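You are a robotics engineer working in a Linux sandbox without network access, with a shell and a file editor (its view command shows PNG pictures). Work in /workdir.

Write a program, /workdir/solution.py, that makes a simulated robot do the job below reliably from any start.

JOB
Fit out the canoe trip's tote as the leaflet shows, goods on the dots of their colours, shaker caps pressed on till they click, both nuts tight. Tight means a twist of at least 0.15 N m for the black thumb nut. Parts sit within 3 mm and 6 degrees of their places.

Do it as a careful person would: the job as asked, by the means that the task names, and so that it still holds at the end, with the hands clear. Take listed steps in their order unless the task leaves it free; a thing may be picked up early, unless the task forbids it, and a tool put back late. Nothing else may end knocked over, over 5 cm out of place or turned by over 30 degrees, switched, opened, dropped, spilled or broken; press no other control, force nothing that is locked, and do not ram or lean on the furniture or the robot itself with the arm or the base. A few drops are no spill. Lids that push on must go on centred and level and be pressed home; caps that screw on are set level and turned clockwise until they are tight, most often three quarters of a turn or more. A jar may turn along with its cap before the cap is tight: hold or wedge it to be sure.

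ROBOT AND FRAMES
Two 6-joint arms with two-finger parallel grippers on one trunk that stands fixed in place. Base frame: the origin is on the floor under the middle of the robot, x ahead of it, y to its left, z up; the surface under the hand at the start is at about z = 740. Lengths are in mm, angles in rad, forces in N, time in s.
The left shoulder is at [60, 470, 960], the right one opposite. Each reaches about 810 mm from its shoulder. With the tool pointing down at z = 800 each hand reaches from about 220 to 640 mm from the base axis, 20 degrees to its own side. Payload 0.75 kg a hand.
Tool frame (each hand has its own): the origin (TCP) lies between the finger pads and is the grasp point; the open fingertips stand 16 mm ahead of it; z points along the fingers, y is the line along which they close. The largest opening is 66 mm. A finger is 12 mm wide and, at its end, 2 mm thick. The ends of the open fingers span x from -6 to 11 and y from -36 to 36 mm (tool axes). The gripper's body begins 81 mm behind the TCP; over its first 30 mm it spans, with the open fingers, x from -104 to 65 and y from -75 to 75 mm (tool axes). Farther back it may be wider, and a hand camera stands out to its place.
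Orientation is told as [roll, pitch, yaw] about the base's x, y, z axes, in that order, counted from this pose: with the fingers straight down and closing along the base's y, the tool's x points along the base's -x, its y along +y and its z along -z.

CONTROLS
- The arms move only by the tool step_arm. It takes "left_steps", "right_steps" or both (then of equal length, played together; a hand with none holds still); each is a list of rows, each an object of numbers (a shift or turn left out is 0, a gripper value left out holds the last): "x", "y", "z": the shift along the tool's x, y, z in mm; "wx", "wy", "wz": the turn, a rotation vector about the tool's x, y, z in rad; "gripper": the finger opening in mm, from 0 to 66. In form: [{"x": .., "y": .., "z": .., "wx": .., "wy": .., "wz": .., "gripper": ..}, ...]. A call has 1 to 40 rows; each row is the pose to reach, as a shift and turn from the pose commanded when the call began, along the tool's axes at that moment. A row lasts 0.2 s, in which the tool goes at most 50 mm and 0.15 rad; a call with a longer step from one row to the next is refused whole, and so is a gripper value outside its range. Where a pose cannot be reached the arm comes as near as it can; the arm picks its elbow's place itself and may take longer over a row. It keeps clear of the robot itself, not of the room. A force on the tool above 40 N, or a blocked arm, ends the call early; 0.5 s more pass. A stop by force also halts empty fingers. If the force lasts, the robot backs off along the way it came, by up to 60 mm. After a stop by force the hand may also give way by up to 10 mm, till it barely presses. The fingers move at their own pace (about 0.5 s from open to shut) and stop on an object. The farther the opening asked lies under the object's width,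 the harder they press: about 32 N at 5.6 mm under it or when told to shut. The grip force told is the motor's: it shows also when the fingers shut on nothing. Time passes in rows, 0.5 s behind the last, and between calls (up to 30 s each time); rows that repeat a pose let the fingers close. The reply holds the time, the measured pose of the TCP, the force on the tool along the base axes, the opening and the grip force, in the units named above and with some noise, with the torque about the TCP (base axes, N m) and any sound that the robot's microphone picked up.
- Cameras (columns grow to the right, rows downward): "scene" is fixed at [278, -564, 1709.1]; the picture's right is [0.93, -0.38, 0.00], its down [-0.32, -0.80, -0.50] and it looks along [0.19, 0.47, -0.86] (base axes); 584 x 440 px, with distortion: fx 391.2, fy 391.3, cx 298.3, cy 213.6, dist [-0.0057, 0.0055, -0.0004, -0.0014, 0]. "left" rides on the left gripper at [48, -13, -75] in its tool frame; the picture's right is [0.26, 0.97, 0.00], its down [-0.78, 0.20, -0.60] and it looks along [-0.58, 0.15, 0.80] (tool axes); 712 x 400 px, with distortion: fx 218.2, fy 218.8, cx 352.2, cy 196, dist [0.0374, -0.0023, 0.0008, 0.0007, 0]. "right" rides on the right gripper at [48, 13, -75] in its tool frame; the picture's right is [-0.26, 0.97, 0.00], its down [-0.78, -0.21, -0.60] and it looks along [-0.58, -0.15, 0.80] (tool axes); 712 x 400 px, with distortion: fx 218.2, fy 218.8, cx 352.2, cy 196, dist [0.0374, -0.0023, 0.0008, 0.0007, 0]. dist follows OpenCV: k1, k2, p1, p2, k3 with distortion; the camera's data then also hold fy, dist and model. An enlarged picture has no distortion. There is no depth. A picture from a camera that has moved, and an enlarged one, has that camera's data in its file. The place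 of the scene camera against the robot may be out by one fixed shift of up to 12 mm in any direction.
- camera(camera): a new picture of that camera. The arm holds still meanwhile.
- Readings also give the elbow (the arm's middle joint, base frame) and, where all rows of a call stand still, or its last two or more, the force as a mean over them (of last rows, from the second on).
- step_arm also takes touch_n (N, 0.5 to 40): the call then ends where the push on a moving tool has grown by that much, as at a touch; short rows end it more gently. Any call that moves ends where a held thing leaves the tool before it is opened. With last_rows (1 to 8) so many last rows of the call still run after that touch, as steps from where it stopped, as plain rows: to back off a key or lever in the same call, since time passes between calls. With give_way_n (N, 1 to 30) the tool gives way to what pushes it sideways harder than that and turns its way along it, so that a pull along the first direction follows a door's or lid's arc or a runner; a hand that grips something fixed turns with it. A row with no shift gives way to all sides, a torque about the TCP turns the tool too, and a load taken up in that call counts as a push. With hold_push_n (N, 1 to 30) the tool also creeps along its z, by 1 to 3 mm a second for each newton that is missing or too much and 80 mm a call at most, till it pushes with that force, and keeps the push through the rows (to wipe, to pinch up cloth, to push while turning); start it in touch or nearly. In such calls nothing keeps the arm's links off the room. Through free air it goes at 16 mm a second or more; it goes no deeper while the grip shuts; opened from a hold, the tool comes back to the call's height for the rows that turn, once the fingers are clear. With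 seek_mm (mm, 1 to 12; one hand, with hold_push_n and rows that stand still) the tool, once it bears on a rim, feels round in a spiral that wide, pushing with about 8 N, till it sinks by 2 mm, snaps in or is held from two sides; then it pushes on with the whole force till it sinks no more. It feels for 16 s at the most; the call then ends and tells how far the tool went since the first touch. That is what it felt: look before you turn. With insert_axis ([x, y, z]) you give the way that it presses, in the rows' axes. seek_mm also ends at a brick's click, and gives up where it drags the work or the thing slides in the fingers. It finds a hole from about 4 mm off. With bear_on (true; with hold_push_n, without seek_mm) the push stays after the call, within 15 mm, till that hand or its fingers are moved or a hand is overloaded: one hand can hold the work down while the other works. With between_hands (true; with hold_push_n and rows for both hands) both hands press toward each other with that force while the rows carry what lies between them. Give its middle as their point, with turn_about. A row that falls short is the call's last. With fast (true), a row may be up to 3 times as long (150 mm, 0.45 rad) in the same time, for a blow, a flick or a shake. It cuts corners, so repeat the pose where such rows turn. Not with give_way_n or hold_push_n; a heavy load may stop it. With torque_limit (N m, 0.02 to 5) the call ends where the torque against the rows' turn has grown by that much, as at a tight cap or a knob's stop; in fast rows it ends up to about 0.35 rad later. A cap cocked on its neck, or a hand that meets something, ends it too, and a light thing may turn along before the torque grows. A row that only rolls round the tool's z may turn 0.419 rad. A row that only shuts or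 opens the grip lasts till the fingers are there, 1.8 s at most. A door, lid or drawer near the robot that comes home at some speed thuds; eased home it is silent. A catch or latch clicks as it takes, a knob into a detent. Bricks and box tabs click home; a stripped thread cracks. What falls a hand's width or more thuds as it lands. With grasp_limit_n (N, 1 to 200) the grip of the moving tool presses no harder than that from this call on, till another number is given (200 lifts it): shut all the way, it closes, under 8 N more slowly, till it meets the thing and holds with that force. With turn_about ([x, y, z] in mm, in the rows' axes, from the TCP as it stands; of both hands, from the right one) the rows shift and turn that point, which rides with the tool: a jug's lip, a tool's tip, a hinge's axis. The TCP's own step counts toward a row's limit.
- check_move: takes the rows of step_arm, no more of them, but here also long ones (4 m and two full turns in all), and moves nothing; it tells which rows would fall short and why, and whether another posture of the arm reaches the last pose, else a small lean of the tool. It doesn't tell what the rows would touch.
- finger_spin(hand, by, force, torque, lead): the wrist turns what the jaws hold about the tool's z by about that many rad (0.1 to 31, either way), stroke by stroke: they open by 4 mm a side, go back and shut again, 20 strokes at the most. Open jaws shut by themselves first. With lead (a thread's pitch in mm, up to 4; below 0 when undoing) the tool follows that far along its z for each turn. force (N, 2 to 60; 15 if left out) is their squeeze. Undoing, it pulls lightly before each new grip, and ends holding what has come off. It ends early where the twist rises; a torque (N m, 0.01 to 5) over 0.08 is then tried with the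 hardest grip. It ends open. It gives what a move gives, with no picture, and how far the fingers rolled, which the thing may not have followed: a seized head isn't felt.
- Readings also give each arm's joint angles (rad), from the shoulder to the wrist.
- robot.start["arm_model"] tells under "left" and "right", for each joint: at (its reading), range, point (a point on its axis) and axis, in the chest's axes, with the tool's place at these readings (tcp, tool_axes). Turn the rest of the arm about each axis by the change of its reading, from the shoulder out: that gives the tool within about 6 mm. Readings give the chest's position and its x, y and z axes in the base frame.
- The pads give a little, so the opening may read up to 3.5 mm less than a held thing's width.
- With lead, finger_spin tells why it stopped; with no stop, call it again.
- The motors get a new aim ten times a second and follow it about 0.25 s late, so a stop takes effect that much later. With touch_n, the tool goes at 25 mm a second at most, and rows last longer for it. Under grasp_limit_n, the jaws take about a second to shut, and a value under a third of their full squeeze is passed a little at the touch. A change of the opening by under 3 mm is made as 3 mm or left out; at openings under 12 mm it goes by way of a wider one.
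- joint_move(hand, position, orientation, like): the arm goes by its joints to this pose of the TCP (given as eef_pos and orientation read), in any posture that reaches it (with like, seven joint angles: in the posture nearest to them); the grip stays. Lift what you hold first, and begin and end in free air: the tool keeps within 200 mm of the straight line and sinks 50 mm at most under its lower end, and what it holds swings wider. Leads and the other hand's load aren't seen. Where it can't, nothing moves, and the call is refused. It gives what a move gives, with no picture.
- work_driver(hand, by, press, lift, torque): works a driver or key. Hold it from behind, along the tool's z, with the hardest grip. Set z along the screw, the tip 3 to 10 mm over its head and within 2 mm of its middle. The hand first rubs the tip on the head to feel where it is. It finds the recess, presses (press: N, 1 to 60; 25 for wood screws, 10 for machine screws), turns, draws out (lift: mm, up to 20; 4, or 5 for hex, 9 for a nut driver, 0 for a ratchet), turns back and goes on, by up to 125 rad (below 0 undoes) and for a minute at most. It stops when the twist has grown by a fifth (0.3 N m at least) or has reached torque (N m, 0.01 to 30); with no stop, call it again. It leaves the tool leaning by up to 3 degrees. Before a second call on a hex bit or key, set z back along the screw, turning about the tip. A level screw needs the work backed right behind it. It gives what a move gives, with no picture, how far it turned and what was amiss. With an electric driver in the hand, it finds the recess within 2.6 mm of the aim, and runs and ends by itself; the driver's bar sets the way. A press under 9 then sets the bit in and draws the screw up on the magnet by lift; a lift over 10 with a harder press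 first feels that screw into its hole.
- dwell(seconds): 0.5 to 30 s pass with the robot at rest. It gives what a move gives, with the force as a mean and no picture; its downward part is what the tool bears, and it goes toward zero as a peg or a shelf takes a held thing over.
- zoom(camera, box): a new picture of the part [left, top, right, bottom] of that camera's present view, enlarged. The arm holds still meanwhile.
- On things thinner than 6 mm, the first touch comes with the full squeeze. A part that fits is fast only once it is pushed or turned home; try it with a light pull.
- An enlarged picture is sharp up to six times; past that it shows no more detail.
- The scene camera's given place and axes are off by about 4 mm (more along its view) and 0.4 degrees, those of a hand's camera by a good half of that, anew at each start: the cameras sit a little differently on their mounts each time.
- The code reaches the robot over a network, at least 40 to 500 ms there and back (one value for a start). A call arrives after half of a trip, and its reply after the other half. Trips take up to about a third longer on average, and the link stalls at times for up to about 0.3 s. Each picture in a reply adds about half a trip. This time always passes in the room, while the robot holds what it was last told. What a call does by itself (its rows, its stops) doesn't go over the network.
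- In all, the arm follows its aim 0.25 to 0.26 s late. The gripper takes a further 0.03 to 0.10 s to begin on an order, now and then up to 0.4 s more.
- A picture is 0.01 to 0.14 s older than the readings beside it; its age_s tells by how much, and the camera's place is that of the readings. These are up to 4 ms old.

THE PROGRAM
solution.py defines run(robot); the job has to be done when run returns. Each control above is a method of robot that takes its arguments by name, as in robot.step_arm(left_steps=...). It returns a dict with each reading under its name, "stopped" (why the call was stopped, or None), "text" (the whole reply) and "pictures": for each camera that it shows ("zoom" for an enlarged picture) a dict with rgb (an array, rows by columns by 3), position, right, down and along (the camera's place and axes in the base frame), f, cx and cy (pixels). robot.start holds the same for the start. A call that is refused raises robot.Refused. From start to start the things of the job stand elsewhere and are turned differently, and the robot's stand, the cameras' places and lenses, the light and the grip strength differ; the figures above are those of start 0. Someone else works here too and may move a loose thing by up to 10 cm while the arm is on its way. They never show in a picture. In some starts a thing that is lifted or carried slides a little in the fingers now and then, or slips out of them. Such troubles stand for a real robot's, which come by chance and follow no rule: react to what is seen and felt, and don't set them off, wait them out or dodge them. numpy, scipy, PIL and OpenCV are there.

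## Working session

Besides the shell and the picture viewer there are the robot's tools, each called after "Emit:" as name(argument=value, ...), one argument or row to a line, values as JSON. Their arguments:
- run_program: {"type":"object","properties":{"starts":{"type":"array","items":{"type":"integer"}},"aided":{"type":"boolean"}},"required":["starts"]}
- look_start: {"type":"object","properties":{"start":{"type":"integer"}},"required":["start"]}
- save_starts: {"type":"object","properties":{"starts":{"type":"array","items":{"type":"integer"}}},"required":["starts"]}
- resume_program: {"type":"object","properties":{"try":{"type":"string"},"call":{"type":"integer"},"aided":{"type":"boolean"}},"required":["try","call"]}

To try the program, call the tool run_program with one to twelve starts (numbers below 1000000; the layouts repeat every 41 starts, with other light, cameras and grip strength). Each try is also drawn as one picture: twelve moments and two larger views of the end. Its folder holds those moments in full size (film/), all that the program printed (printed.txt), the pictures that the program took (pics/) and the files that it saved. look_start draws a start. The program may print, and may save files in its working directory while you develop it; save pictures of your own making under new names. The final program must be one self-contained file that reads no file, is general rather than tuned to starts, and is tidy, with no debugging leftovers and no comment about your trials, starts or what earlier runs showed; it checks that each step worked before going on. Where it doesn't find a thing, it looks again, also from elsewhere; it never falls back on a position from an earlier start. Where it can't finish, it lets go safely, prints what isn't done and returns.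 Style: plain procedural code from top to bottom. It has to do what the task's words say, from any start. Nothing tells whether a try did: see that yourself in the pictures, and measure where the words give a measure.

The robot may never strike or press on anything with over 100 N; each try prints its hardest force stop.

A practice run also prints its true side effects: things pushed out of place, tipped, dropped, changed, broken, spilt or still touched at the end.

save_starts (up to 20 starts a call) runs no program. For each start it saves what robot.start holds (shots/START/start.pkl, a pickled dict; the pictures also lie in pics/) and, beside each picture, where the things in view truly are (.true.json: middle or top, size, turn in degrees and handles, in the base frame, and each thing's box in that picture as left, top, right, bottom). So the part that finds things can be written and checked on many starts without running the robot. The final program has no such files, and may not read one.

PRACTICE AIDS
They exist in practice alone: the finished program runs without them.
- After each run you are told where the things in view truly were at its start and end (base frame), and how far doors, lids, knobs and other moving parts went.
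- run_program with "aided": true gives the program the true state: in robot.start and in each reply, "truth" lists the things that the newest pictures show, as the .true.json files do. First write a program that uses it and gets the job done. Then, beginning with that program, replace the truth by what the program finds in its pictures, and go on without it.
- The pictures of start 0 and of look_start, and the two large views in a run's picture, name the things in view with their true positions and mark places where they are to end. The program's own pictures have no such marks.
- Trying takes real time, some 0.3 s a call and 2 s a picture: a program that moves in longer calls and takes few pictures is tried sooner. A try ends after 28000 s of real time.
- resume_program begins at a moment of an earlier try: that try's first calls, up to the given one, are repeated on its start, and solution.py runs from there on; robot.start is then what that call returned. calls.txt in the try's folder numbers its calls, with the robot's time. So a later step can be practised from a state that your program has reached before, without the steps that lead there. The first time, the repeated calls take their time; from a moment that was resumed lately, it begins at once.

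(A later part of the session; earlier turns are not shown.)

```bash
cd /workdir/dev; cat src/05_vision.py src/06_calib.py
```

```text
# ---------------------------------------------------------------- pictures and edge fits

WIDE = {"f": 218.2, "cx": 352.2, "cy": 196.0, "size": (712, 400)}


def project(view, points):
    seen = apply(inverse(view["pose"]), points)
    depth = np.maximum(seen[..., 2:], 1e-3)
    return view["f"] * seen[..., :2] / depth + (view["cx"], view["cy"])


def in_frame(view, pixels, margin=3):
    return ((pixels >= margin) & (pixels <= np.array(view["size"]) - 1 - margin)).all(-1)


def wide_view(hand, T):
    return dict(WIDE, pose=T @ true_mount(hand))


def snap(hand, points=None, margin=8):
    """An enlarged picture from a hand's camera, of its whole view or of the part that holds the points."""
    arm = ARMS[hand]
    box = np.array([0, 0, *WIDE["size"]], float)
    if points is not None:
        view = wide_view(hand, tool(hand))
        pixels = np.clip(project(view, points), 0, WIDE["size"])
        middle, half = (pixels.max(0) + pixels.min(0)) / 2, (pixels.max(0) - pixels.min(0)) / 2 + margin
        half = min(356.0, max(half[0], half[1] * 1.78, 60.0)) * np.array([1, 1 / 1.78])
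        middle = np.clip(middle, half, WIDE["size"] - half)
        box = np.concatenate([middle - half, middle + half])
    picture = note(STATE["robot"].zoom(camera=hand, box=[round(v) for v in box]))["pictures"]["zoom"]
    axes = Rotation.from_matrix(np.array([picture["right"], picture["down"], picture["along"]]).T).as_matrix()
    read = pose(picture["position"], axes) @ inverse(MOUNT[hand])
    arm["looks"] += 1
    bias = np.concatenate([read[:3, 3] - arm["read"][:3, 3], turn_of(read @ inverse(arm["read"]))])
    arm["bias"] += (bias - arm["bias"]) / min(arm["looks"], 8)
    q = arm["q"] = backward(hand, read)
    carry_along(hand)
    rgb = np.asarray(picture["rgb"], np.uint8)
    view = {"hand": hand, "q": q, "tool": true_tool(hand, q), "width": arm["width"], "rgb": rgb, "size": rgb.shape[1::-1],
            "f": picture["f"], "cx": picture["cx"], "cy": picture["cy"]}
    view["pose"] = view["tool"] @ true_mount(hand)
    view["hands"] = fingers(view["tool"], arm["width"]) + other_arm(hand)
    view['call'] = STATE['calls']; LOG.append(('view', {k: (cv2.imencode('.jpg', v, [1, 97])[1] if k == 'rgb' else v) for k, v in view.items()}, [dict(t) for t in THINGS], STATE.get('truth'), {h: ARMS[h]['trim'].copy() for h in HANDS}))  #DBG
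    return view


def toned(view, coarse=1):
    """The picture with its dark parts lifted and its grain smoothed."""
    if ("toned", coarse) not in view:
        view["toned", coarse] = cv2.GaussianBlur(np.sqrt(view["rgb"].astype(np.float32) * 255), (0, 0), 0.4 + 0.4 * coarse)
    return view["toned", coarse]


def sampled(image, pixels, outside=None):
    border = {"borderMode": cv2.BORDER_REPLICATE} if outside is None else {"borderValue": (outside,) * 3}
    return cv2.remap(image, pixels.astype(np.float32), None, cv2.INTER_LINEAR, **border)


def covered(view, points):
    """Which of the points lie behind the robot's fingers or its other arm."""
    return hidden(points, view["pose"][:3, 3], solids_of(view["hands"], 0.8))


def outline(view, thing, others):
    """The visible edge points of a thing: their places, their pixels and the edges' normals in the picture."""
    form, eye = SHAPES[thing["kind"]], view["pose"][:3, 3]
    rows = [form["edges"]]
    near = apply(inverse(thing["pose"]), eye)
    for a, ra, b, rb in form["barrels"]:
        axis = np.subtract(b, a)
        share = (near - a) @ axis / (axis @ axis)
        aside = near - a - share * axis
        reach, radius = np.linalg.norm(aside), ra + (rb - ra) * share
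        if abs(radius) < reach:
            for s in (-1, 1):
                out = rot_about(axis / np.linalg.norm(axis) * s * math.acos(radius / reach)) @ aside / reach
                rows.append(edge(a + ra * out, b + rb * out))
    rows = np.vstack(rows)
    points = apply(thing["pose"], rows[:, :3])
    pixels = project(view, points)
    along = project(view, points + rows[:, 3:] @ thing["pose"][:3, :3].T) - pixels
    length = np.linalg.norm(along, axis=1)
    keep = np.flatnonzero(in_frame(view, pixels) & (length > 4 * SPREAD[:len(rows)]))
    keep = keep[~hidden(points[keep], eye, solids_of([thing], -0.4))]
    keep = keep[~hidden(points[keep], eye, solids_of([t for t in others if t is not thing], -0.3))]
    keep = keep[~covered(view, points[keep])]
    along = along[keep] / length[keep, None]
    return points[keep], pixels[keep], np.column_stack([along[:, 1], -along[:, 0]])


def edge_profiles(view, pixels, normals, reach, coarse):
    """The colour contrast across each edge point, in half steps from -reach to reach; a step is coarse pixels."""
    steps = np.arange(-2 * reach - 2, 2 * reach + 3) / 2 * coarse
    across = pixels[:, None] + steps[:, None] * normals[:, None]
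    along = np.column_stack([-normals[:, 1], normals[:, 0]])[:, None]
    colours = sum(sampled(toned(view, coarse), across + k * coarse * along) for k in (-1.5, 0.0, 1.5)) / 3
    contrast = np.linalg.norm(colours[:, 4:] - colours[:, :-4], axis=2)
    return np.where(in_frame(view, across[:, 2:-2], 1), contrast, 0)


def edge_rates(view, points, normals):
    """How far each edge moves across itself in the picture for a shift of its point, in pixels per mm."""
    seen = apply(inverse(view["pose"]), points)
    rates = np.column_stack([normals, -(normals * seen[:, :2]).sum(1) / seen[:, 2]]) * view["f"] / seen[:, 2:]
    return rates @ view["pose"][:3, :3].T


def loose(item, shift, turn=0.0, about=None):
    """A thing or view whose pose a fit may change, by about that many mm and degrees along the axes of about."""
    sigma = np.concatenate([np.broadcast_to(shift, 3), np.radians(np.broadcast_to(turn, 3))])
    return {"item": item, "first": item["pose"], "about": item["pose"] if about is None else about,
            "sigma": np.maximum(sigma, (1e-3, 1e-3, 1e-3, 1e-6, 1e-6, 1e-6))}


def gather(views, things, free, reach, doubt):
    """Edge profiles of the things in the views, with how each answers to the free poses (in sigmas).

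    The profiles are made coarse enough for doubt sigmas to move an edge by no more than a few steps.
    """
    profiles, slopes, owners = [], [], []
    others = THINGS + [t for t in things if not any(t is known for known in THINGS)]
    for view in views:
        for index, thing in enumerate(things):
            points, pixels, normals = outline(view, thing, others)
            if not len(points):
                continue
            rates = edge_rates(view, points, normals)
            slope = np.zeros((len(points), 6 * len(free)))
            for k, entry in enumerate(free):
                way = 1 if entry["item"] is thing or entry["item"] is thing.get("on") else -1 if entry["item"] is view else 0
                if way:
                    local = rates @ entry["about"][:3, :3]
                    arms = apply(inverse(entry["about"]), points)
                    slope[:, 6 * k:6 * k + 6] = way * np.hstack([local, np.cross(arms, local)]) * entry["sigma"]
            coarse = int(np.clip(round(doubt * np.median(np.linalg.norm(slope, axis=1)) / 5), 1, 5))
            profiles.append(edge_profiles(view, pixels, normals, reach, coarse))
            slopes.append(slope / coarse)
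            owners.append(np.full(len(points), index))
    if not profiles:
        return np.zeros((0, 4 * reach + 1)), np.zeros((0, 6 * len(free))), np.zeros(0, int)
    return np.vstack(profiles), np.vstack(slopes), np.concatenate(owners)


def edge_peaks(profiles):
    """Where each profile has its peaks, as a strength from 0 to 1, and the peaks' places to a part of a step."""
    left, middle, right = profiles[:, :-2], profiles[:, 1:-1], profiles[:, 2:]
    peak = (middle > left) & (middle >= right) & (middle > 3.0)
    fine = np.where(peak, 0.5 * (left - right) / np.minimum(left - 2 * middle + right, -1e-6), 0)
    places = (np.arange(middle.shape[1]) - middle.shape[1] // 2 + fine) / 2
    return np.where(peak, middle ** 2 / (middle ** 2 + 10.0 ** 2), 0), places


def best_guess(strength, slopes, state, rng):
    """Search all free poses at once for the shift that puts most edges on peaks."""
    pick = rng.permutation(len(slopes))[:500]
    strength, slopes = strength[pick].astype(np.float32), slopes[pick]
    worth = max(10.0, len(pick) / 6)
    rows, middle = np.arange(len(pick)), strength.shape[1] // 2
    guesses, spread = np.zeros((1, len(state))), 1.0
    for blur, count, keep in ((6.0, 3000, 30), (4.0, 1500, 15), (2.5, 900, 6), (2.0, 500, 1)):
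        table = cv2.sepFilter2D(strength, -1, np.exp(-0.5 * (np.arange(-18, 19) / blur) ** 2), np.ones(1), borderType=cv2.BORDER_CONSTANT)
        table = np.minimum(table, 1.0)
        table[:, [0, -1]] = table.mean()
        scale = np.minimum(spread, blur / (1e-6 + np.sqrt((slopes ** 2).mean(0)))) if spread < 1 else 1.0
        trials = np.vstack([guesses, guesses[rng.integers(len(guesses), size=count)] + scale * rng.normal(size=(count, len(state)))])
        places = np.clip(np.rint(2 * trials @ slopes.T).astype(int) + middle, 0, 2 * middle)
        score = table[rows, places].mean(1) * worth - 0.5 * ((trials + state) ** 2).sum(1) / 2
        guesses, spread = trials[np.argsort(-score)[:keep]], spread * 0.4
    return guesses[0]


def fit(views, things, free, reach=12):
    """Change the free poses so that the things' edges lie on those in the pictures.

    Returns for each thing the share of its visible edge points that found an edge and their number, and leaves
    in each free entry how sure its pose now is (spread, in mm and rad) and what the pictures told of it (weight).
    """
    rng = np.random.default_rng(1)
    state = np.zeros(6 * len(free))
    for width, doubt in ((reach, 1.0), (4, 0.5), (2, 0.2), (1, 0.0)):
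        first = doubt == 1.0
        profiles, slopes, owners = gather(views, things, free, reach if first else 2 * width + 1, doubt)
        if len(profiles) < 6:
            for entry in free:
                entry.update(spread=entry["sigma"], weight=np.zeros((6, 6)))
            return [(0.0, 0)] * len(things)
        strength, places = edge_peaks(profiles)
        change = best_guess(strength, slopes, state, rng) if first else np.zeros(len(state))
        for _ in range(4):
            off = places - (slopes @ change)[:, None]
            merit = strength / (1 + (off / (2.0 if first else max(0.7, 0.6 * width))) ** 2) ** 2
            best = np.arange(len(merit)), merit.argmax(1)
            weights = merit[best]
            told = slopes.T @ (slopes * weights[:, None])
            change = np.linalg.solve(told + np.eye(len(state)), slopes.T @ (weights * places[best]) - state)
        state += change
        for k, entry in enumerate(free):
            move = entry["about"] @ twisted(state[6 * k:6 * k + 6] * entry["sigma"]) @ inverse(entry["about"])
            put(entry["item"], move @ entry["first"])
    spread = np.sqrt(np.diag(np.linalg.inv(told + np.eye(len(state)))))
    for k, entry in enumerate(free):
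        part = slice(6 * k, 6 * k + 6)
        entry.update(spread=spread[part] * entry["sigma"], weight=told[part, part] / np.outer(entry["sigma"], entry["sigma"]))
    found = np.where(np.abs(off[best]) < 1.3, strength[best], 0)
    return [(found[owners == i].mean() if (owners == i).any() else 0.0, int((owners == i).sum())) for i in range(len(things))]


def plan_view(view, z, corner, size, cell):
    """The picture laid onto the level plane at height z, and where in it that plane is in sight of the camera."""
    x, y = np.meshgrid(corner[0] + cell * np.arange(size[0]), corner[1] + cell * np.arange(size[1]))
    pixels = project(view, np.dstack([x, y, 0 * x + z]))
    if "clear" not in view:
        u, v = np.meshgrid(np.arange(0, view["size"][0] + 4, 4.0), np.arange(0, view["size"][1] + 4, 4.0))
        rays = np.column_stack([(u.ravel() - view["cx"]) / view["f"], (v.ravel() - view["cy"]) / view["f"], np.ones(u.size)])
        view["clear"] = (~covered(view, apply(view["pose"], 130 * rays))).reshape(u.shape).astype(np.float32)
    seen = (sampled(view["clear"], pixels / 4, 0) > 0.99) & in_frame(view, pixels, 1)
    return sampled(toned(view), pixels), seen


# ---------------------------------------------------------------- finding the tote and calibrating the arms

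TRIM_SIGMA = np.concatenate([np.radians([3, 2, 2, 6, 3, 3]), [2, 2, 2], np.radians([0.25] * 3),
                             np.radians([1e-3, 0.04, 0.08, 0.2, 0.2, 1e-3]), np.radians([0.1, 0.25, 0.1, 0.1, 0.1, 0.03]),
                             [3, 3, 1.5], np.radians([0.3, 0.3, 1e-3])])


def disc(inner, outer, cell):
    steps = cell * np.arange(-int(outer / cell), int(outer / cell) + 1)
    radius = np.hypot(*np.meshgrid(steps, steps))
    kernel = ((radius >= inner) & (radius <= outer)).astype(np.float32)
    return kernel / kernel.sum()


def find_dots(view, around, radius, yaws):
    """Look for the pattern of coloured dots; returns which dots were seen, and their places on the tote's floor."""
    cell, pad = 2.0, 60
    size = int(2 * radius / cell) + 2 * pad
    corner = np.array(around[:2]) - cell * size / 2
    image, seen = plan_view(view, TABLE + FLOOR, corner, (size, size), cell)
    image = np.log(image ** 2 / 255 + 12)
    inside, outside = (cv2.filter2D(image, -1, disc(a, b, cell)) for a, b in ((0, 11), (21, 27)))
    uneven = np.sqrt(np.maximum(0, cv2.filter2D(image ** 2, -1, disc(0, 13, cell)) - cv2.filter2D(image, -1, disc(0, 13, cell)) ** 2).sum(2))
    tint, whole = inside - outside, cv2.filter2D(seen.astype(np.float32), -1, disc(0, 22, cell)) > 0.97
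    likeness = []
    for wanted in DOT_TINTS:
        size_of, share = np.linalg.norm(wanted), tint @ wanted / (wanted @ wanted)
        astray = np.linalg.norm(tint - share[..., None] * wanted, axis=2) / size_of
        likeness.append((whole * np.exp(-(astray / 0.4) ** 2 - (np.log(np.maximum(share, 1e-3)) / 0.6) ** 2
                                        - (uneven / (0.3 * size_of)) ** 2)).astype(np.float32))
    near = [cv2.dilate(like, np.ones((7, 7))) for like in likeness]
    best = (0.0,)
    for yaw in yaws:
        for scale in (0.93, 1.0, 1.07):
            steps = np.rint(scale * DOTS @ rot_z(yaw).T / cell).astype(int)[:, :2]
            total = sum(like[pad + j:size - pad + j, pad + i:size - pad + i] for like, (i, j) in zip(near, steps))
            row, column = np.unravel_index(total.argmax(), total.shape)
            best = max(best, (total[row, column], steps + (pad + column, pad + row)), key=lambda entry: entry[0])
    which, places = [], []
    for index, (i, j) in enumerate(best[1] if best[0] > 2 else ()):
        patch = likeness[index][j - 5:j + 6, i - 5:i + 6]
        if patch.size == 121 and patch.max() > 0.25:
            weights = np.maximum(patch - 0.6 * patch.max(), 0)
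            middle = np.array([weights.sum(0), weights.sum(1)]) @ np.arange(-5, 6) / weights.sum()
            which.append(index)
            places.append([*(corner + cell * (middle + (i, j))), TABLE + FLOOR])
    dbg('    dots', best[0], which)  #DBG
    return which, np.array(places)


def laid_on(model, places):
    """The level pose that lays the model points on the places."""
    a, b = model - model.mean(0), places - places.mean(0)
    yaw = math.atan2((a[:, 0] * b[:, 1] - a[:, 1] * b[:, 0]).sum(), (a[:, :2] * b[:, :2]).sum())
    return flat(*(places.mean(0) - rot_z(yaw) @ model.mean(0))[:2], yaw)


def sight_of_tote(view, around, radius, yaws, doubt):
    """Where the camera stands in the tote's frame, from the dots and then the edges; None if it isn't plain to see."""
    which, places = find_dots(view, around, radius, yaws)
    if len(which) < 5:
        return None
    tote = {"kind": "tote", "pose": laid_on(DOTS[which], places)}
    pixels, dots, first = project(view, places), apply(tote["pose"], DOTS[which]), view["pose"]
    scale = np.array([40, 40, 10, 0.1, 0.1, 0.1]) * doubt
    frame = pose(first[:3, 3])

    def misfit(x):
        trial = dict(view, pose=frame @ twisted(x * scale) @ inverse(frame) @ first)
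        return np.concatenate([(project(trial, dots) - pixels).ravel() / (view["f"] / 250), x])

    view = dict(view, pose=frame @ twisted(least_squares(misfit, np.zeros(6), loss="soft_l1").x * scale) @ inverse(frame) @ first)
    for shift, turn in ((2.0, 2.0), (1.0, 0.5)):
        entry = loose(tote, shift, turn)
        (share, count), = fit([view], [tote], [entry], reach=12)
    dbg('    sight', share, count, entry['spread'][:3], np.degrees(entry['spread'][3:]))  #DBG
    if share < 0.45 or count < 150:
        return None
    return {"hand": view["hand"], "q": view["q"], "tote": inverse(view["pose"]) @ tote["pose"], "weight": entry["weight"]}


def calibrate(sights):
    """Fit both arms' errors and the tote's place to all sights of the tote; returns the tote's pose."""
    def camera(sight, trim):
        return true_tool(sight["hand"], sight["q"], trim) @ true_mount(sight["hand"], trim)

    roots = []
    for sight in sights:
        spread = np.linalg.inv(sight["weight"] + 1e-6 * np.eye(6)) + np.diag([0.2, 0.2, 0.2, 6e-4, 6e-4, 6e-4]) ** 2
        roots.append(np.linalg.cholesky(np.linalg.inv(spread)).T)

    def misfits(x):
        trims = {"left": x[3:33] * TRIM_SIGMA, "right": x[33:] * TRIM_SIGMA}
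        seat = inverse(flat(*x[:3]))
        return [root @ twist_of(seat @ camera(sight, trims[sight["hand"]]) @ sight["tote"]) for sight, root in zip(sights, roots)]

    seen = camera(sights[0], ARMS[sights[0]["hand"]]["trim"]) @ sights[0]["tote"]
    first = np.concatenate([seen[:2, 3], [yaw_of(seen)]] + [ARMS[hand]["trim"] / TRIM_SIGMA for hand in HANDS])
    x = least_squares(lambda x: np.concatenate(misfits(x) + [x[3:]]), first, loss="soft_l1", f_scale=3.0, x_scale="jac", max_nfev=25).x
    for hand, trim in zip(HANDS, x[3:].reshape(2, -1) * TRIM_SIGMA):
        ARMS[hand].update(trim=trim, stand=true_stand(hand, trim))
    dbg('  calib', len(sights), x[:2], math.degrees(x[2]), np.array([np.linalg.norm(m) for m in misfits(x)]).round(1))  #DBG
    return flat(*x[:3])


def lookout(hand, point, eye, yaw):
    """The tool pose whose camera stands at eye and has the point in the clear part of its picture."""
    sight = (np.asarray(point, float) - eye) / np.linalg.norm(np.asarray(point, float) - eye)
    axes = pointing_down(yaw)
    clear = axes @ np.array([-math.sin(0.17), 0.0, math.cos(0.17)])
    turn = np.cross(clear, sight)
    axes = rot_about(turn / (np.linalg.norm(turn) + 1e-9) * math.acos(min(1.0, clear @ sight))) @ axes
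    return pose(eye - axes @ MOUNT[hand][:3, 3], axes)


def calibration_stands(hand, tote, count):
    """Joint angles that differ as much as they can and from which the hand sees the dots."""
    rng = np.random.default_rng(2)
    dots, stands = apply(tote["pose"], DOTS), []
    for _ in range(2500):
        eye = apply(tote["pose"], (rng.uniform(-330, 330), rng.uniform(-190, 190), rng.uniform(290, 430)))
        T = lookout(hand, dots.mean(0) + rng.normal(size=3) * (40, 40, 0), eye, rng.uniform(-math.pi, math.pi))
        q = joints_for(hand, T, 0.15)
        if q is None or T[2, 3] < TABLE + STUD + 65 or T[0, 3] > tote["pose"][0, 3] + 60 or T[2, 2] > -0.7:
            continue
        view = wide_view(hand, T)
        rim = np.vstack([dots + 20 * heading(a) for a in (0, 1.57, 3.14, 4.71)])
        seen = in_frame(view, project(view, rim), 15) & ~hidden(rim, eye, solids_of(fingers(T, OPEN) + [tote], -0.3))
        if seen.reshape(4, 8).all(0).sum() >= 7:
            stands.append(q)
        if len(stands) > 90:
            break
    chosen = [ARMS[hand]["q"]]
    for _ in range(min(count, len(stands))):
        chosen.append(max(stands, key=lambda q: min(np.linalg.norm((q - c) * (2, 2, 1.2, 2, 1.5, 0.5)) for c in chosen)))
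    return sorted(chosen[1:], key=lambda q: q[5] * np.sign(-ARMS[hand]["q"][5] + 1e-6))


def find_tote_and_calibrate():
    sights, tote = [], None
    for hand in HANDS:
        park(hand)
    for hand in HANDS:
        for x, y, yaw in ((470, 30, 0.0), (560, 30, 0.0), (400, 30, 0.0), (480, 30, 3.0), (480, 150, 0.0), (480, -100, 0.0)):
            if tote is not None:
                x, y = (np.array((x, y)) - (470, 30)) / 2 + tote["pose"][:2, 3]
            eye = np.array([min(x - 110, 400), y * 0.6 + 130 * SIDE[hand], 1130])
            q = joints_for(hand, lookout(hand, (x, y, TABLE), eye, -yaw * SIDE[hand]))
            if q is None:
                continue
            sweep(hand, [q], 40.0)
            view = snap(hand, [(x + a, y + b, TABLE) for a in (-150, 150) for b in (-230, 230)])
            sight = sight_of_tote(view, (x, y), 220, np.radians(np.arange(0, 360, 4)), 1.0)
            if sight:
                break
        else:
            raise Trouble("the tote isn't to be found")
        sights.append(sight)
        tote = {"kind": "tote", "name": "tote", "pose": calibrate(sights)}
        for number, q in enumerate(calibration_stands(hand, tote, STATE.get('ncal', 9))):
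            sweep(hand, [q], 40.0)
            view = snap(hand, apply(tote["pose"], [(a, b, c) for a in (-140, 140) for b in (-74, 74) for c in (0, WALL)]))
            sight = sight_of_tote(view, tote["pose"][:3, 3], 50, yaw_of(tote["pose"]) + np.radians([-8, -4, 0, 4, 8]), 0.5)
            if sight:
                sights.append(sight)
                if number < 2:
                    tote["pose"] = calibrate(sights)
        tote["pose"] = calibrate(sights)
        park(hand)
    LOG.append(('sights', sights))  #DBG
    THINGS.append(tote)
    return tote
```

```bash
cd /workdir/dev; cat src/07_survey.py src/08_plan.py
```

```text
# ---------------------------------------------------------------- finding the loose things

SURVEY = (((250, 430), (280, 460), 0.0), ((330, 330), (470, 600), 0.9), ((330, 440), (470, 450), 0.0),
          ((410, 400), (690, 430), 0.0), ((370, 470), (480, 240), -1.1), ((390, 200), (700, 130), -0.1),
          ((340, 170), (500, 130), 0.0), ((330, 130), (390, -20), -0.9), ((260, 240), (390, 220), 0.0), ((270, 140), (290, 130), 0.0))


def survey_views(attempt):
    """Pictures of the whole table from both hands; each attempt looks from other places."""
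    views = []
    for hand in HANDS:
        s = SIDE[hand]
        for (ex, ey), (x, y), yaw in SURVEY:
            eye = np.array([ex, s * ey, 1160.0]) + 60 * min(attempt, 1) * heading(s * (2.1 * attempt - 0.5))
            T = lookout(hand, (x, s * y, TABLE), eye, s * yaw)
            q = joints_for(hand, T)
            if q is not None:
                sweep(hand, [q], 40.0)
                views.append(snap(hand, apply(T, [(x, y, 350) for x in (-70, 150) for y in (-300, 300)])))
            else: dbg('survey pose out of reach', hand, ex, ey)  #DBG
        park(hand)
    return views


CELL = 2.0
AREA = ((170.0, -760.0), (350, 760))
ROUND = ("flask", "shaker", "tin", "cap", "nut")
YAWS = {"table": (2, 0.25), "leaflet": (20, 1), "rack": (6, 1), "bar": (90, 1.5), **{kind: (0, 1) for kind in ROUND}}
COLOURS = {
    "oil flask": (0.17, 0.02, -0.80), "syrup flask": (0.11, -0.39, -0.92), "soap flask": (-0.63, -0.31, -0.02),
    "match tin": (-0.34, -0.34, -0.35), "salt shaker": (0.04, 0.01, -0.02), "pepper shaker": (-0.96, -0.99, -1.0),
    "cinnamon shaker": (-0.28, -0.71, -1.02), "chili shaker": (-0.15, -0.94, -1.02),
    "cap": (-0.70, -0.20, -0.52), "nut": (-0.75, -0.78, -0.75),
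}
PATTERNS = {
    "table": {0: SHAPES["table"]["edges"]},
    "leaflet": {0: edge((0, -212, 0), (0, 212, 0)), 84: edge((48.5, -202, 0), (48.5, 202, 0))},
    "tote": {52: np.vstack([edge((-x, -y, 0), (x, -y, 0), (x, y, 0), (-x, y, 0), (-x, -y, 0)) for x, y in ((139.5, 73.5), (129.5, 63.5))])},
    "long divider": {60: np.vstack([edge((-134, y, 0), (134, y, 0)) for y in (-2.5, 2.5)])},
    "short divider": {60: np.vstack([edge((-68, y, 0), (68, y, 0)) for y in (-2.5, 2.5)])},
    "bar": {14: np.vstack([edge((-134, y, 0), (134, y, 0)) for y in (-11, 11)]
                          + [ring(x, 0, 0, r) for x in (-STUD_X, STUD_X) for r in (13, 13, 4, 4)])},
    "nut": {14: np.vstack([ring(0, 0, 0, 13.5), ring(0, 0, 0, 3.5)])},
    "cap": {14: ring(0, 0, 0, 23.2)},
    "shaker": {74: ring(0, 0, 0, 23.9), 84: ring(0, 0, 0, 18)},
    "flask": {88: ring(0, 0, 0, 24.3), 114: ring(0, 0, 0, 13.2)},
    "tin": {95: ring(0, 0, 0, 22.6)},
}


def edge_map(views, z, area):
    """Where the views agree on an edge in the plane z over the table, as twice its angle in a complex number."""
    total, count = 0, 0.7
    for view in views:
        image, seen = plan_view(view, TABLE + z, *area, CELL)
        slope = (cv2.Sobel(image, -1, 1, 0) + 1j * cv2.Sobel(image, -1, 0, 1)) / 8
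        doubled = (slope ** 2).sum(2)
        seen = cv2.erode(seen.astype(np.uint8), np.ones((3, 3)))
        total, count = total + seen * doubled / (np.abs(doubled) + 3.0 ** 2), count + seen
    return (total / count).astype(np.complex64)


def pattern_of(thing):
    if thing["kind"] != "rack":
        return PATTERNS[thing["kind"]]
    seats = [(inverse(thing["pose"]) @ rider["pose"], PATTERNS[rider["kind"]][60]) for rider in riders_of(thing)]
    return {68: np.vstack([rows + (*seat[:2, 3], 0, 0, 0, 0) for seat, rows in seats])}


def matches(maps, views, area, pattern, yaws, count):
    """The best few level poses for a thing, by how well its pattern of edges lies on the maps."""
    best, turn = -1.0, 0.0
    for yaw in yaws:
        score = 0.0
        for z, rows in pattern.items():
            if z not in maps:
                maps[z] = edge_map(views, z, area)
            points, along = rows[:, :3] @ rot_z(yaw).T / CELL, rows[:, 3:] @ rot_z(yaw).T
            half = np.abs(points[:, :2]).max(0).astype(int) + 2
            doubled = -(along[:, 0] + 1j * along[:, 1]) ** 2 / len(rows) / len(pattern)
            for part in (np.real, np.imag):
                kernel = np.zeros(2 * half[::-1] + 1, np.float32)
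                np.add.at(kernel, tuple((np.rint(points[:, :2]).astype(int) + half).T[::-1]), part(doubled))
                score = score + cv2.filter2D(part(maps[z]).copy(), -1, kernel, borderType=cv2.BORDER_CONSTANT)
        best, turn = np.maximum(best, score), np.where(score > best, yaw, turn)
    peaks = np.argwhere(best == cv2.dilate(best, np.ones((15, 15))))
    peaks = peaks[np.argsort(-best[tuple(peaks.T)])[:count]]
    return [(best[j, i], flat(area[0][0] + CELL * i, area[0][1] + CELL * j, turn[j, i])) for j, i in peaks]


def colour_of(thing, views):
    """The colour of a round thing, as the logarithm of its ratio to the table's around it."""
    heights, radius = {"nut": ((12,), 9), "cap": ((14,), 15), "flask": ((25, 45, 93), 24)}.get(thing["kind"], ((15, 30, 42), 23.9))
    turns = np.arange(24) * math.pi / 12
    points = apply(thing["pose"], [(*((20 if z == 93 else radius) * heading(a))[:2], z) for z in heights for a in turns])
    around = apply(thing["pose"], [r * heading(a) for r in (45, 70, 95) for a in turns])
    solids, ratios = solids_of([t for t in THINGS if t is not thing] + [thing], -0.5), []
    for view in views:
        colours = []
        for places in (points, around):
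            pixels = project(view, places)
            keep = in_frame(view, pixels) & ~hidden(places, view["pose"][:3, 3], solids) & ~covered(view, places)
            colours.append(2 * np.log(sampled(toned(view), pixels[keep][None])[0] + 8) if keep.sum() > 5 else None)
        if colours[0] is not None and colours[1] is not None:
            ratios.extend(colours[0] - np.median(colours[1], axis=0))
    return np.median(ratios, axis=0) if ratios else np.full(3, 9.0)


def colour_miss(name, colour):
    miss = colour - COLOURS.get(name, colour)
    return np.linalg.norm(miss - 0.65 * miss.mean())


def has_room(thing):
    """Whether the thing, where it seems to be, is on the table and clear of all that is known."""
    points = skin_of(thing) * (0.8, 0.8, 0.8) + (0, 0, 1)
    for table in named("table"):
        x, y, _ = apply(inverse(table["pose"]) @ thing["pose"], (0, 0, 0))
        if x < (300 if thing["kind"] == "leaflet" else 5) or abs(y) > 645:
            return False
    others = [known for known in THINGS if known["kind"] != "table" and known is not thing and known.get("on") is not thing]
    return gap(apply(thing["pose"], points), solids_of(others)) > 0


def refine(thing, views):
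    """Fit a thing that stands on the table to the pictures that show most of it; returns how well it fits."""
    group = [thing] + riders_of(thing)
    views = sorted(views, key=lambda view: -sum(len(outline(view, part, THINGS)[0]) for part in group))[:3]
    turn = 0.0 if thing["kind"] in ROUND else 0.7
    return fit(views, group, [loose(thing, (2, 2, 0.3), (0, 0, turn))], reach=8)


def search(wanted, views, area, maps, yaws):
    """Look for things of one kind, and add those that are found to the known things; returns the others."""
    kind, found = wanted[0]["kind"], []
    for score, T in matches(maps, views, area, pattern_of(wanted[0]), yaws, len(wanted) + 12):
        trial = {"kind": kind, "pose": T}
        if score > 0.36 and len(found) < len(wanted) + 2 and (kind == "table" or has_room(trial)):
            colour = colour_of(trial, views) if kind in ROUND else np.zeros(3)
            found.append((T, [score - 0.6 * max(0.0, colour_miss(thing["name"], colour) - 0.15) for thing in wanted]))
    scores = np.array([row for _, row in found]).reshape(-1, len(wanted))
    dbg('    search', kind, scores.max(1, initial=0))  #DBG
    for row, column in zip(*linear_sum_assignment(scores, maximize=True)):
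        if scores[row, column] > 0.36:
            put(wanted[column], found[row][0])
            THINGS.append(wanted[column])
            refine(wanted[column], views)
    return [thing for thing in wanted if not any(thing is known for known in THINGS)]


def new_thing(name, kind=None):
    return {"kind": kind or name, "name": name, "pose": flat(0, 0)}


def named(name):
    return [thing for thing in THINGS if thing["name"] == name]


def survey():
    """Find everything on the table."""
    rack = new_thing("rack")
    for y in RACK_ROWS:
        THINGS.append(dict(new_thing("short divider" if y else "long divider"), on=rack, pose=flat(0, y, z=TABLE + 8)))
    missing = [new_thing("table"), new_thing("leaflet"), rack, new_thing("bar")]
    missing += [new_thing(name, kind) for name, (kind, *_) in GOODS.items()]
    missing += [new_thing(name) for name in ["cap"] * 4 + ["nut"] * 2]
    views = []
    for attempt in range(3):
        views, maps = views + survey_views(attempt), {}
        for kind, (most, step) in YAWS.items():
            wanted = [thing for thing in missing if thing["kind"] == kind]
            if wanted:
                left = search(wanted, views, AREA, maps, np.radians(np.arange(-most, most + step / 2, step)))
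                missing = [thing for thing in missing if thing["kind"] != kind] + left
        if not missing:
            return
    raise Trouble("not found: " + ", ".join(thing["name"] for thing in missing))


# ---------------------------------------------------------------- choosing grips

# For each kind: the places along it and the heights at which the fingers may pinch it, its width there, and its top.
HOLDS = {
    "long divider": ((-46, -33, -20, 20, 33, 46), (42,), 5.0, 60.0),
    "short divider": ((-44, -36, -28, -21, 21, 28, 36, 44), (42, 49), 5.0, 60.0),
    "bar": ((-50, -25, 0, 25, 50), (9.5,), 22.4, 16.0),
    "flask": ((0,), (66, 76), 48.6, 114.0),
    "tin": ((0,), (66, 76), 46.6, 95.0),
    "shaker": ((0,), (60, 67), 47.8, 84.0),
    "cap": ((0,), (9,), 47.6, 14.0),
    "nut": ((0,), (8.5,), 27.3, 12.0),
}
LEANS = np.radians([0, 6, 12, 18, 24, 30, 36, 42, 48, 54, 60, 66])


def grip_at(x, z, lean, aside=1.5):
    """The tool's pose in a thing's frame when the ends of the fingers pinch the point (x, 0, z)."""
    return pose((x, 0, z), pointing_down(0.0, lean)) @ pose((-aside, 0, -10))


def grips_of(kind):
    """The ways to hold a kind of thing, with their costs, the best first."""
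    places, heights, _, _ = HOLDS[kind]
    grips = []
    for lean in np.unique(np.concatenate([LEANS, -LEANS])):
        for x in places:
            for z in heights:
                low = max(z, 2.0 + 6.5 * math.cos(lean) + 7 * abs(math.sin(lean)))
                grips.append(((lean / 0.6) ** 2 + (x / 90) ** 2 + (z - heights[0]) / 100, lean,
                              grip_at(x, low, lean, 0.0 if kind == "nut" else 1.5)))
    return sorted(grips, key=lambda grip: grip[0])


def site(thing, P, opening, rise, most_lean=1.2):
    """A place where a thing is taken or left: the fingers open that much, and go straight up and down by rise."""
    but = [known for known in THINGS if known is not thing]
    return {"thing": thing, "pose": P, "opening": min(OPEN, HOLDS[thing["kind"]][2] + opening), "rise": rise,
            "most lean": most_lean, "stances": {}, "solids": solids_of(but),
            "finger solids": solids_of([known for known in but if known["kind"] != "table"])}


def room_at(place, hand, q):
    parts = arm_parts(hand, q, place["opening"])
    room = room_for(parts[2:3], place["solids"])
    return room if room < 0 else min(room, room_for(parts[:2], place["finger solids"]) + 2.5)


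def stances(place, hand, lean, grip):
    """The turns of the thing about its upright at which this hand can work at the place with this grip, and their costs."""
    key = hand, grip.tobytes()
    if key not in place["stances"]:
        found = place["stances"][key] = []
        turns = np.arange(0, 360, 10 if place["thing"]["kind"] in ROUND else 180) if abs(lean) <= place["most lean"] else ()
        for turn in np.radians(turns):
            P = place["pose"] @ pose(axes=rot_z(turn))
            T = P @ grip
            if np.linalg.norm(apply(T, (0, 0, -WRIST_TO_TCP)) - SHOULDER[hand]) > 620:
                continue
            q, top = joints_for(hand, T, 0.08), joints_for(hand, shifted(T, place["rise"] * UP), 0.02)
            room = -1 if q is None or top is None or np.abs(q - top).max() > 0.9 else room_at(place, hand, q)
            if room > 4.5:
                cost = 0.08 * max(0.0, 11 - room) + 0.02 * q[5] ** 2 + 0.03 * q[3] ** 2 + 2 * max(0.0, 0.62 - top[2])
                found.append({"cost": cost, "pose": P, "q": q})
    return place["stances"][key]


def best_carry(source, target, limit=9.0):
    """The best hand, grip and stances for carrying a thing from one place to another; None if there is none."""
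    best = None
    for cost, lean, grip in grips_of(source["thing"]["kind"]):
        for hand in HANDS:
            if cost < limit and stances(source, hand, lean, grip):
                for b in stances(target, hand, lean, grip):
                    for a in stances(source, hand, lean, grip):
                        total = cost + a["cost"] + b["cost"] + 0.03 * (a["q"][5] - b["q"][5]) ** 2
                        if total < limit:
                            limit, best = total, {"cost": total, "hand": hand, "grip": grip, "lean": lean, "from": a, "to": b}
    return best


def source_of(thing):
    top = HOLDS[thing["kind"]][3]
    return site(thing, thing["pose"], 20.0 if thing["kind"] in ROUND else 12.0, max(30.0, top - HOLDS[thing["kind"]][1][0] + 22))


def free_spots(thing, avoid=()):
    """Poses on the table where the thing would stand well clear of all others."""
    table = named("table")[0]["pose"]
    solids = solids_of([known for known in THINGS if known is not thing and known["kind"] != "table"] + list(avoid))
    spots = [flat(*apply(table, (x, y, 0))[:2], yaw_of(thing["pose"])) for x in range(50, 500, 25) for y in range(-575, 576, 25)]
    return [P for P in spots if gap(apply(P, skin_of(thing)), solids) > 24]


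def beyond(hand, P):
    """How far a place lies outside the ring in which the hand works upright."""
    distance = np.linalg.norm((P[:3, 3] - SHOULDER[hand])[:2])
    return max(0.0, distance - 555, 330 - distance)


def next_carry(thing, target):
    """The next carry toward a place: right to it, or to a spot on the table from which the hands manage better."""
    source = source_of(thing)
    direct = best_carry(source, target)
    limit = 12.0 if direct is None else direct["cost"] - 0.8
    if limit > 0.2 and thing["kind"] in ROUND:
        first, second = best_carry(source, source), best_carry(target, target)
        if first is None or second is None:
            return None
        slack = beyond(first["hand"], source["pose"])
        spots = sorted(free_spots(thing), key=lambda P: 2 * beyond(second["hand"], P) + max(0.0, beyond(first["hand"], P) - slack)
                       + 0.1 * np.linalg.norm(P[:3, 3] - source["pose"][:3, 3]))
        tried = []
        for P in spots:
            if len(tried) >= (6 if direct else 14) or limit < 0.6 * first["cost"] + second["cost"] + 0.15:
                break
            if all(np.linalg.norm(P[:3, 3] - other[:3, 3]) > 45 for other in tried):
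                tried.append(P)
                spot = dict(source, pose=P, stances={})
                onward = best_carry(spot, target, limit - 0.6 * first["cost"])
                there = onward and best_carry(source, spot, (limit - onward["cost"]) / 0.6)
                if there:
                    limit, direct = 0.6 * there["cost"] + onward["cost"], dict(there, relay=True)
    return direct
```

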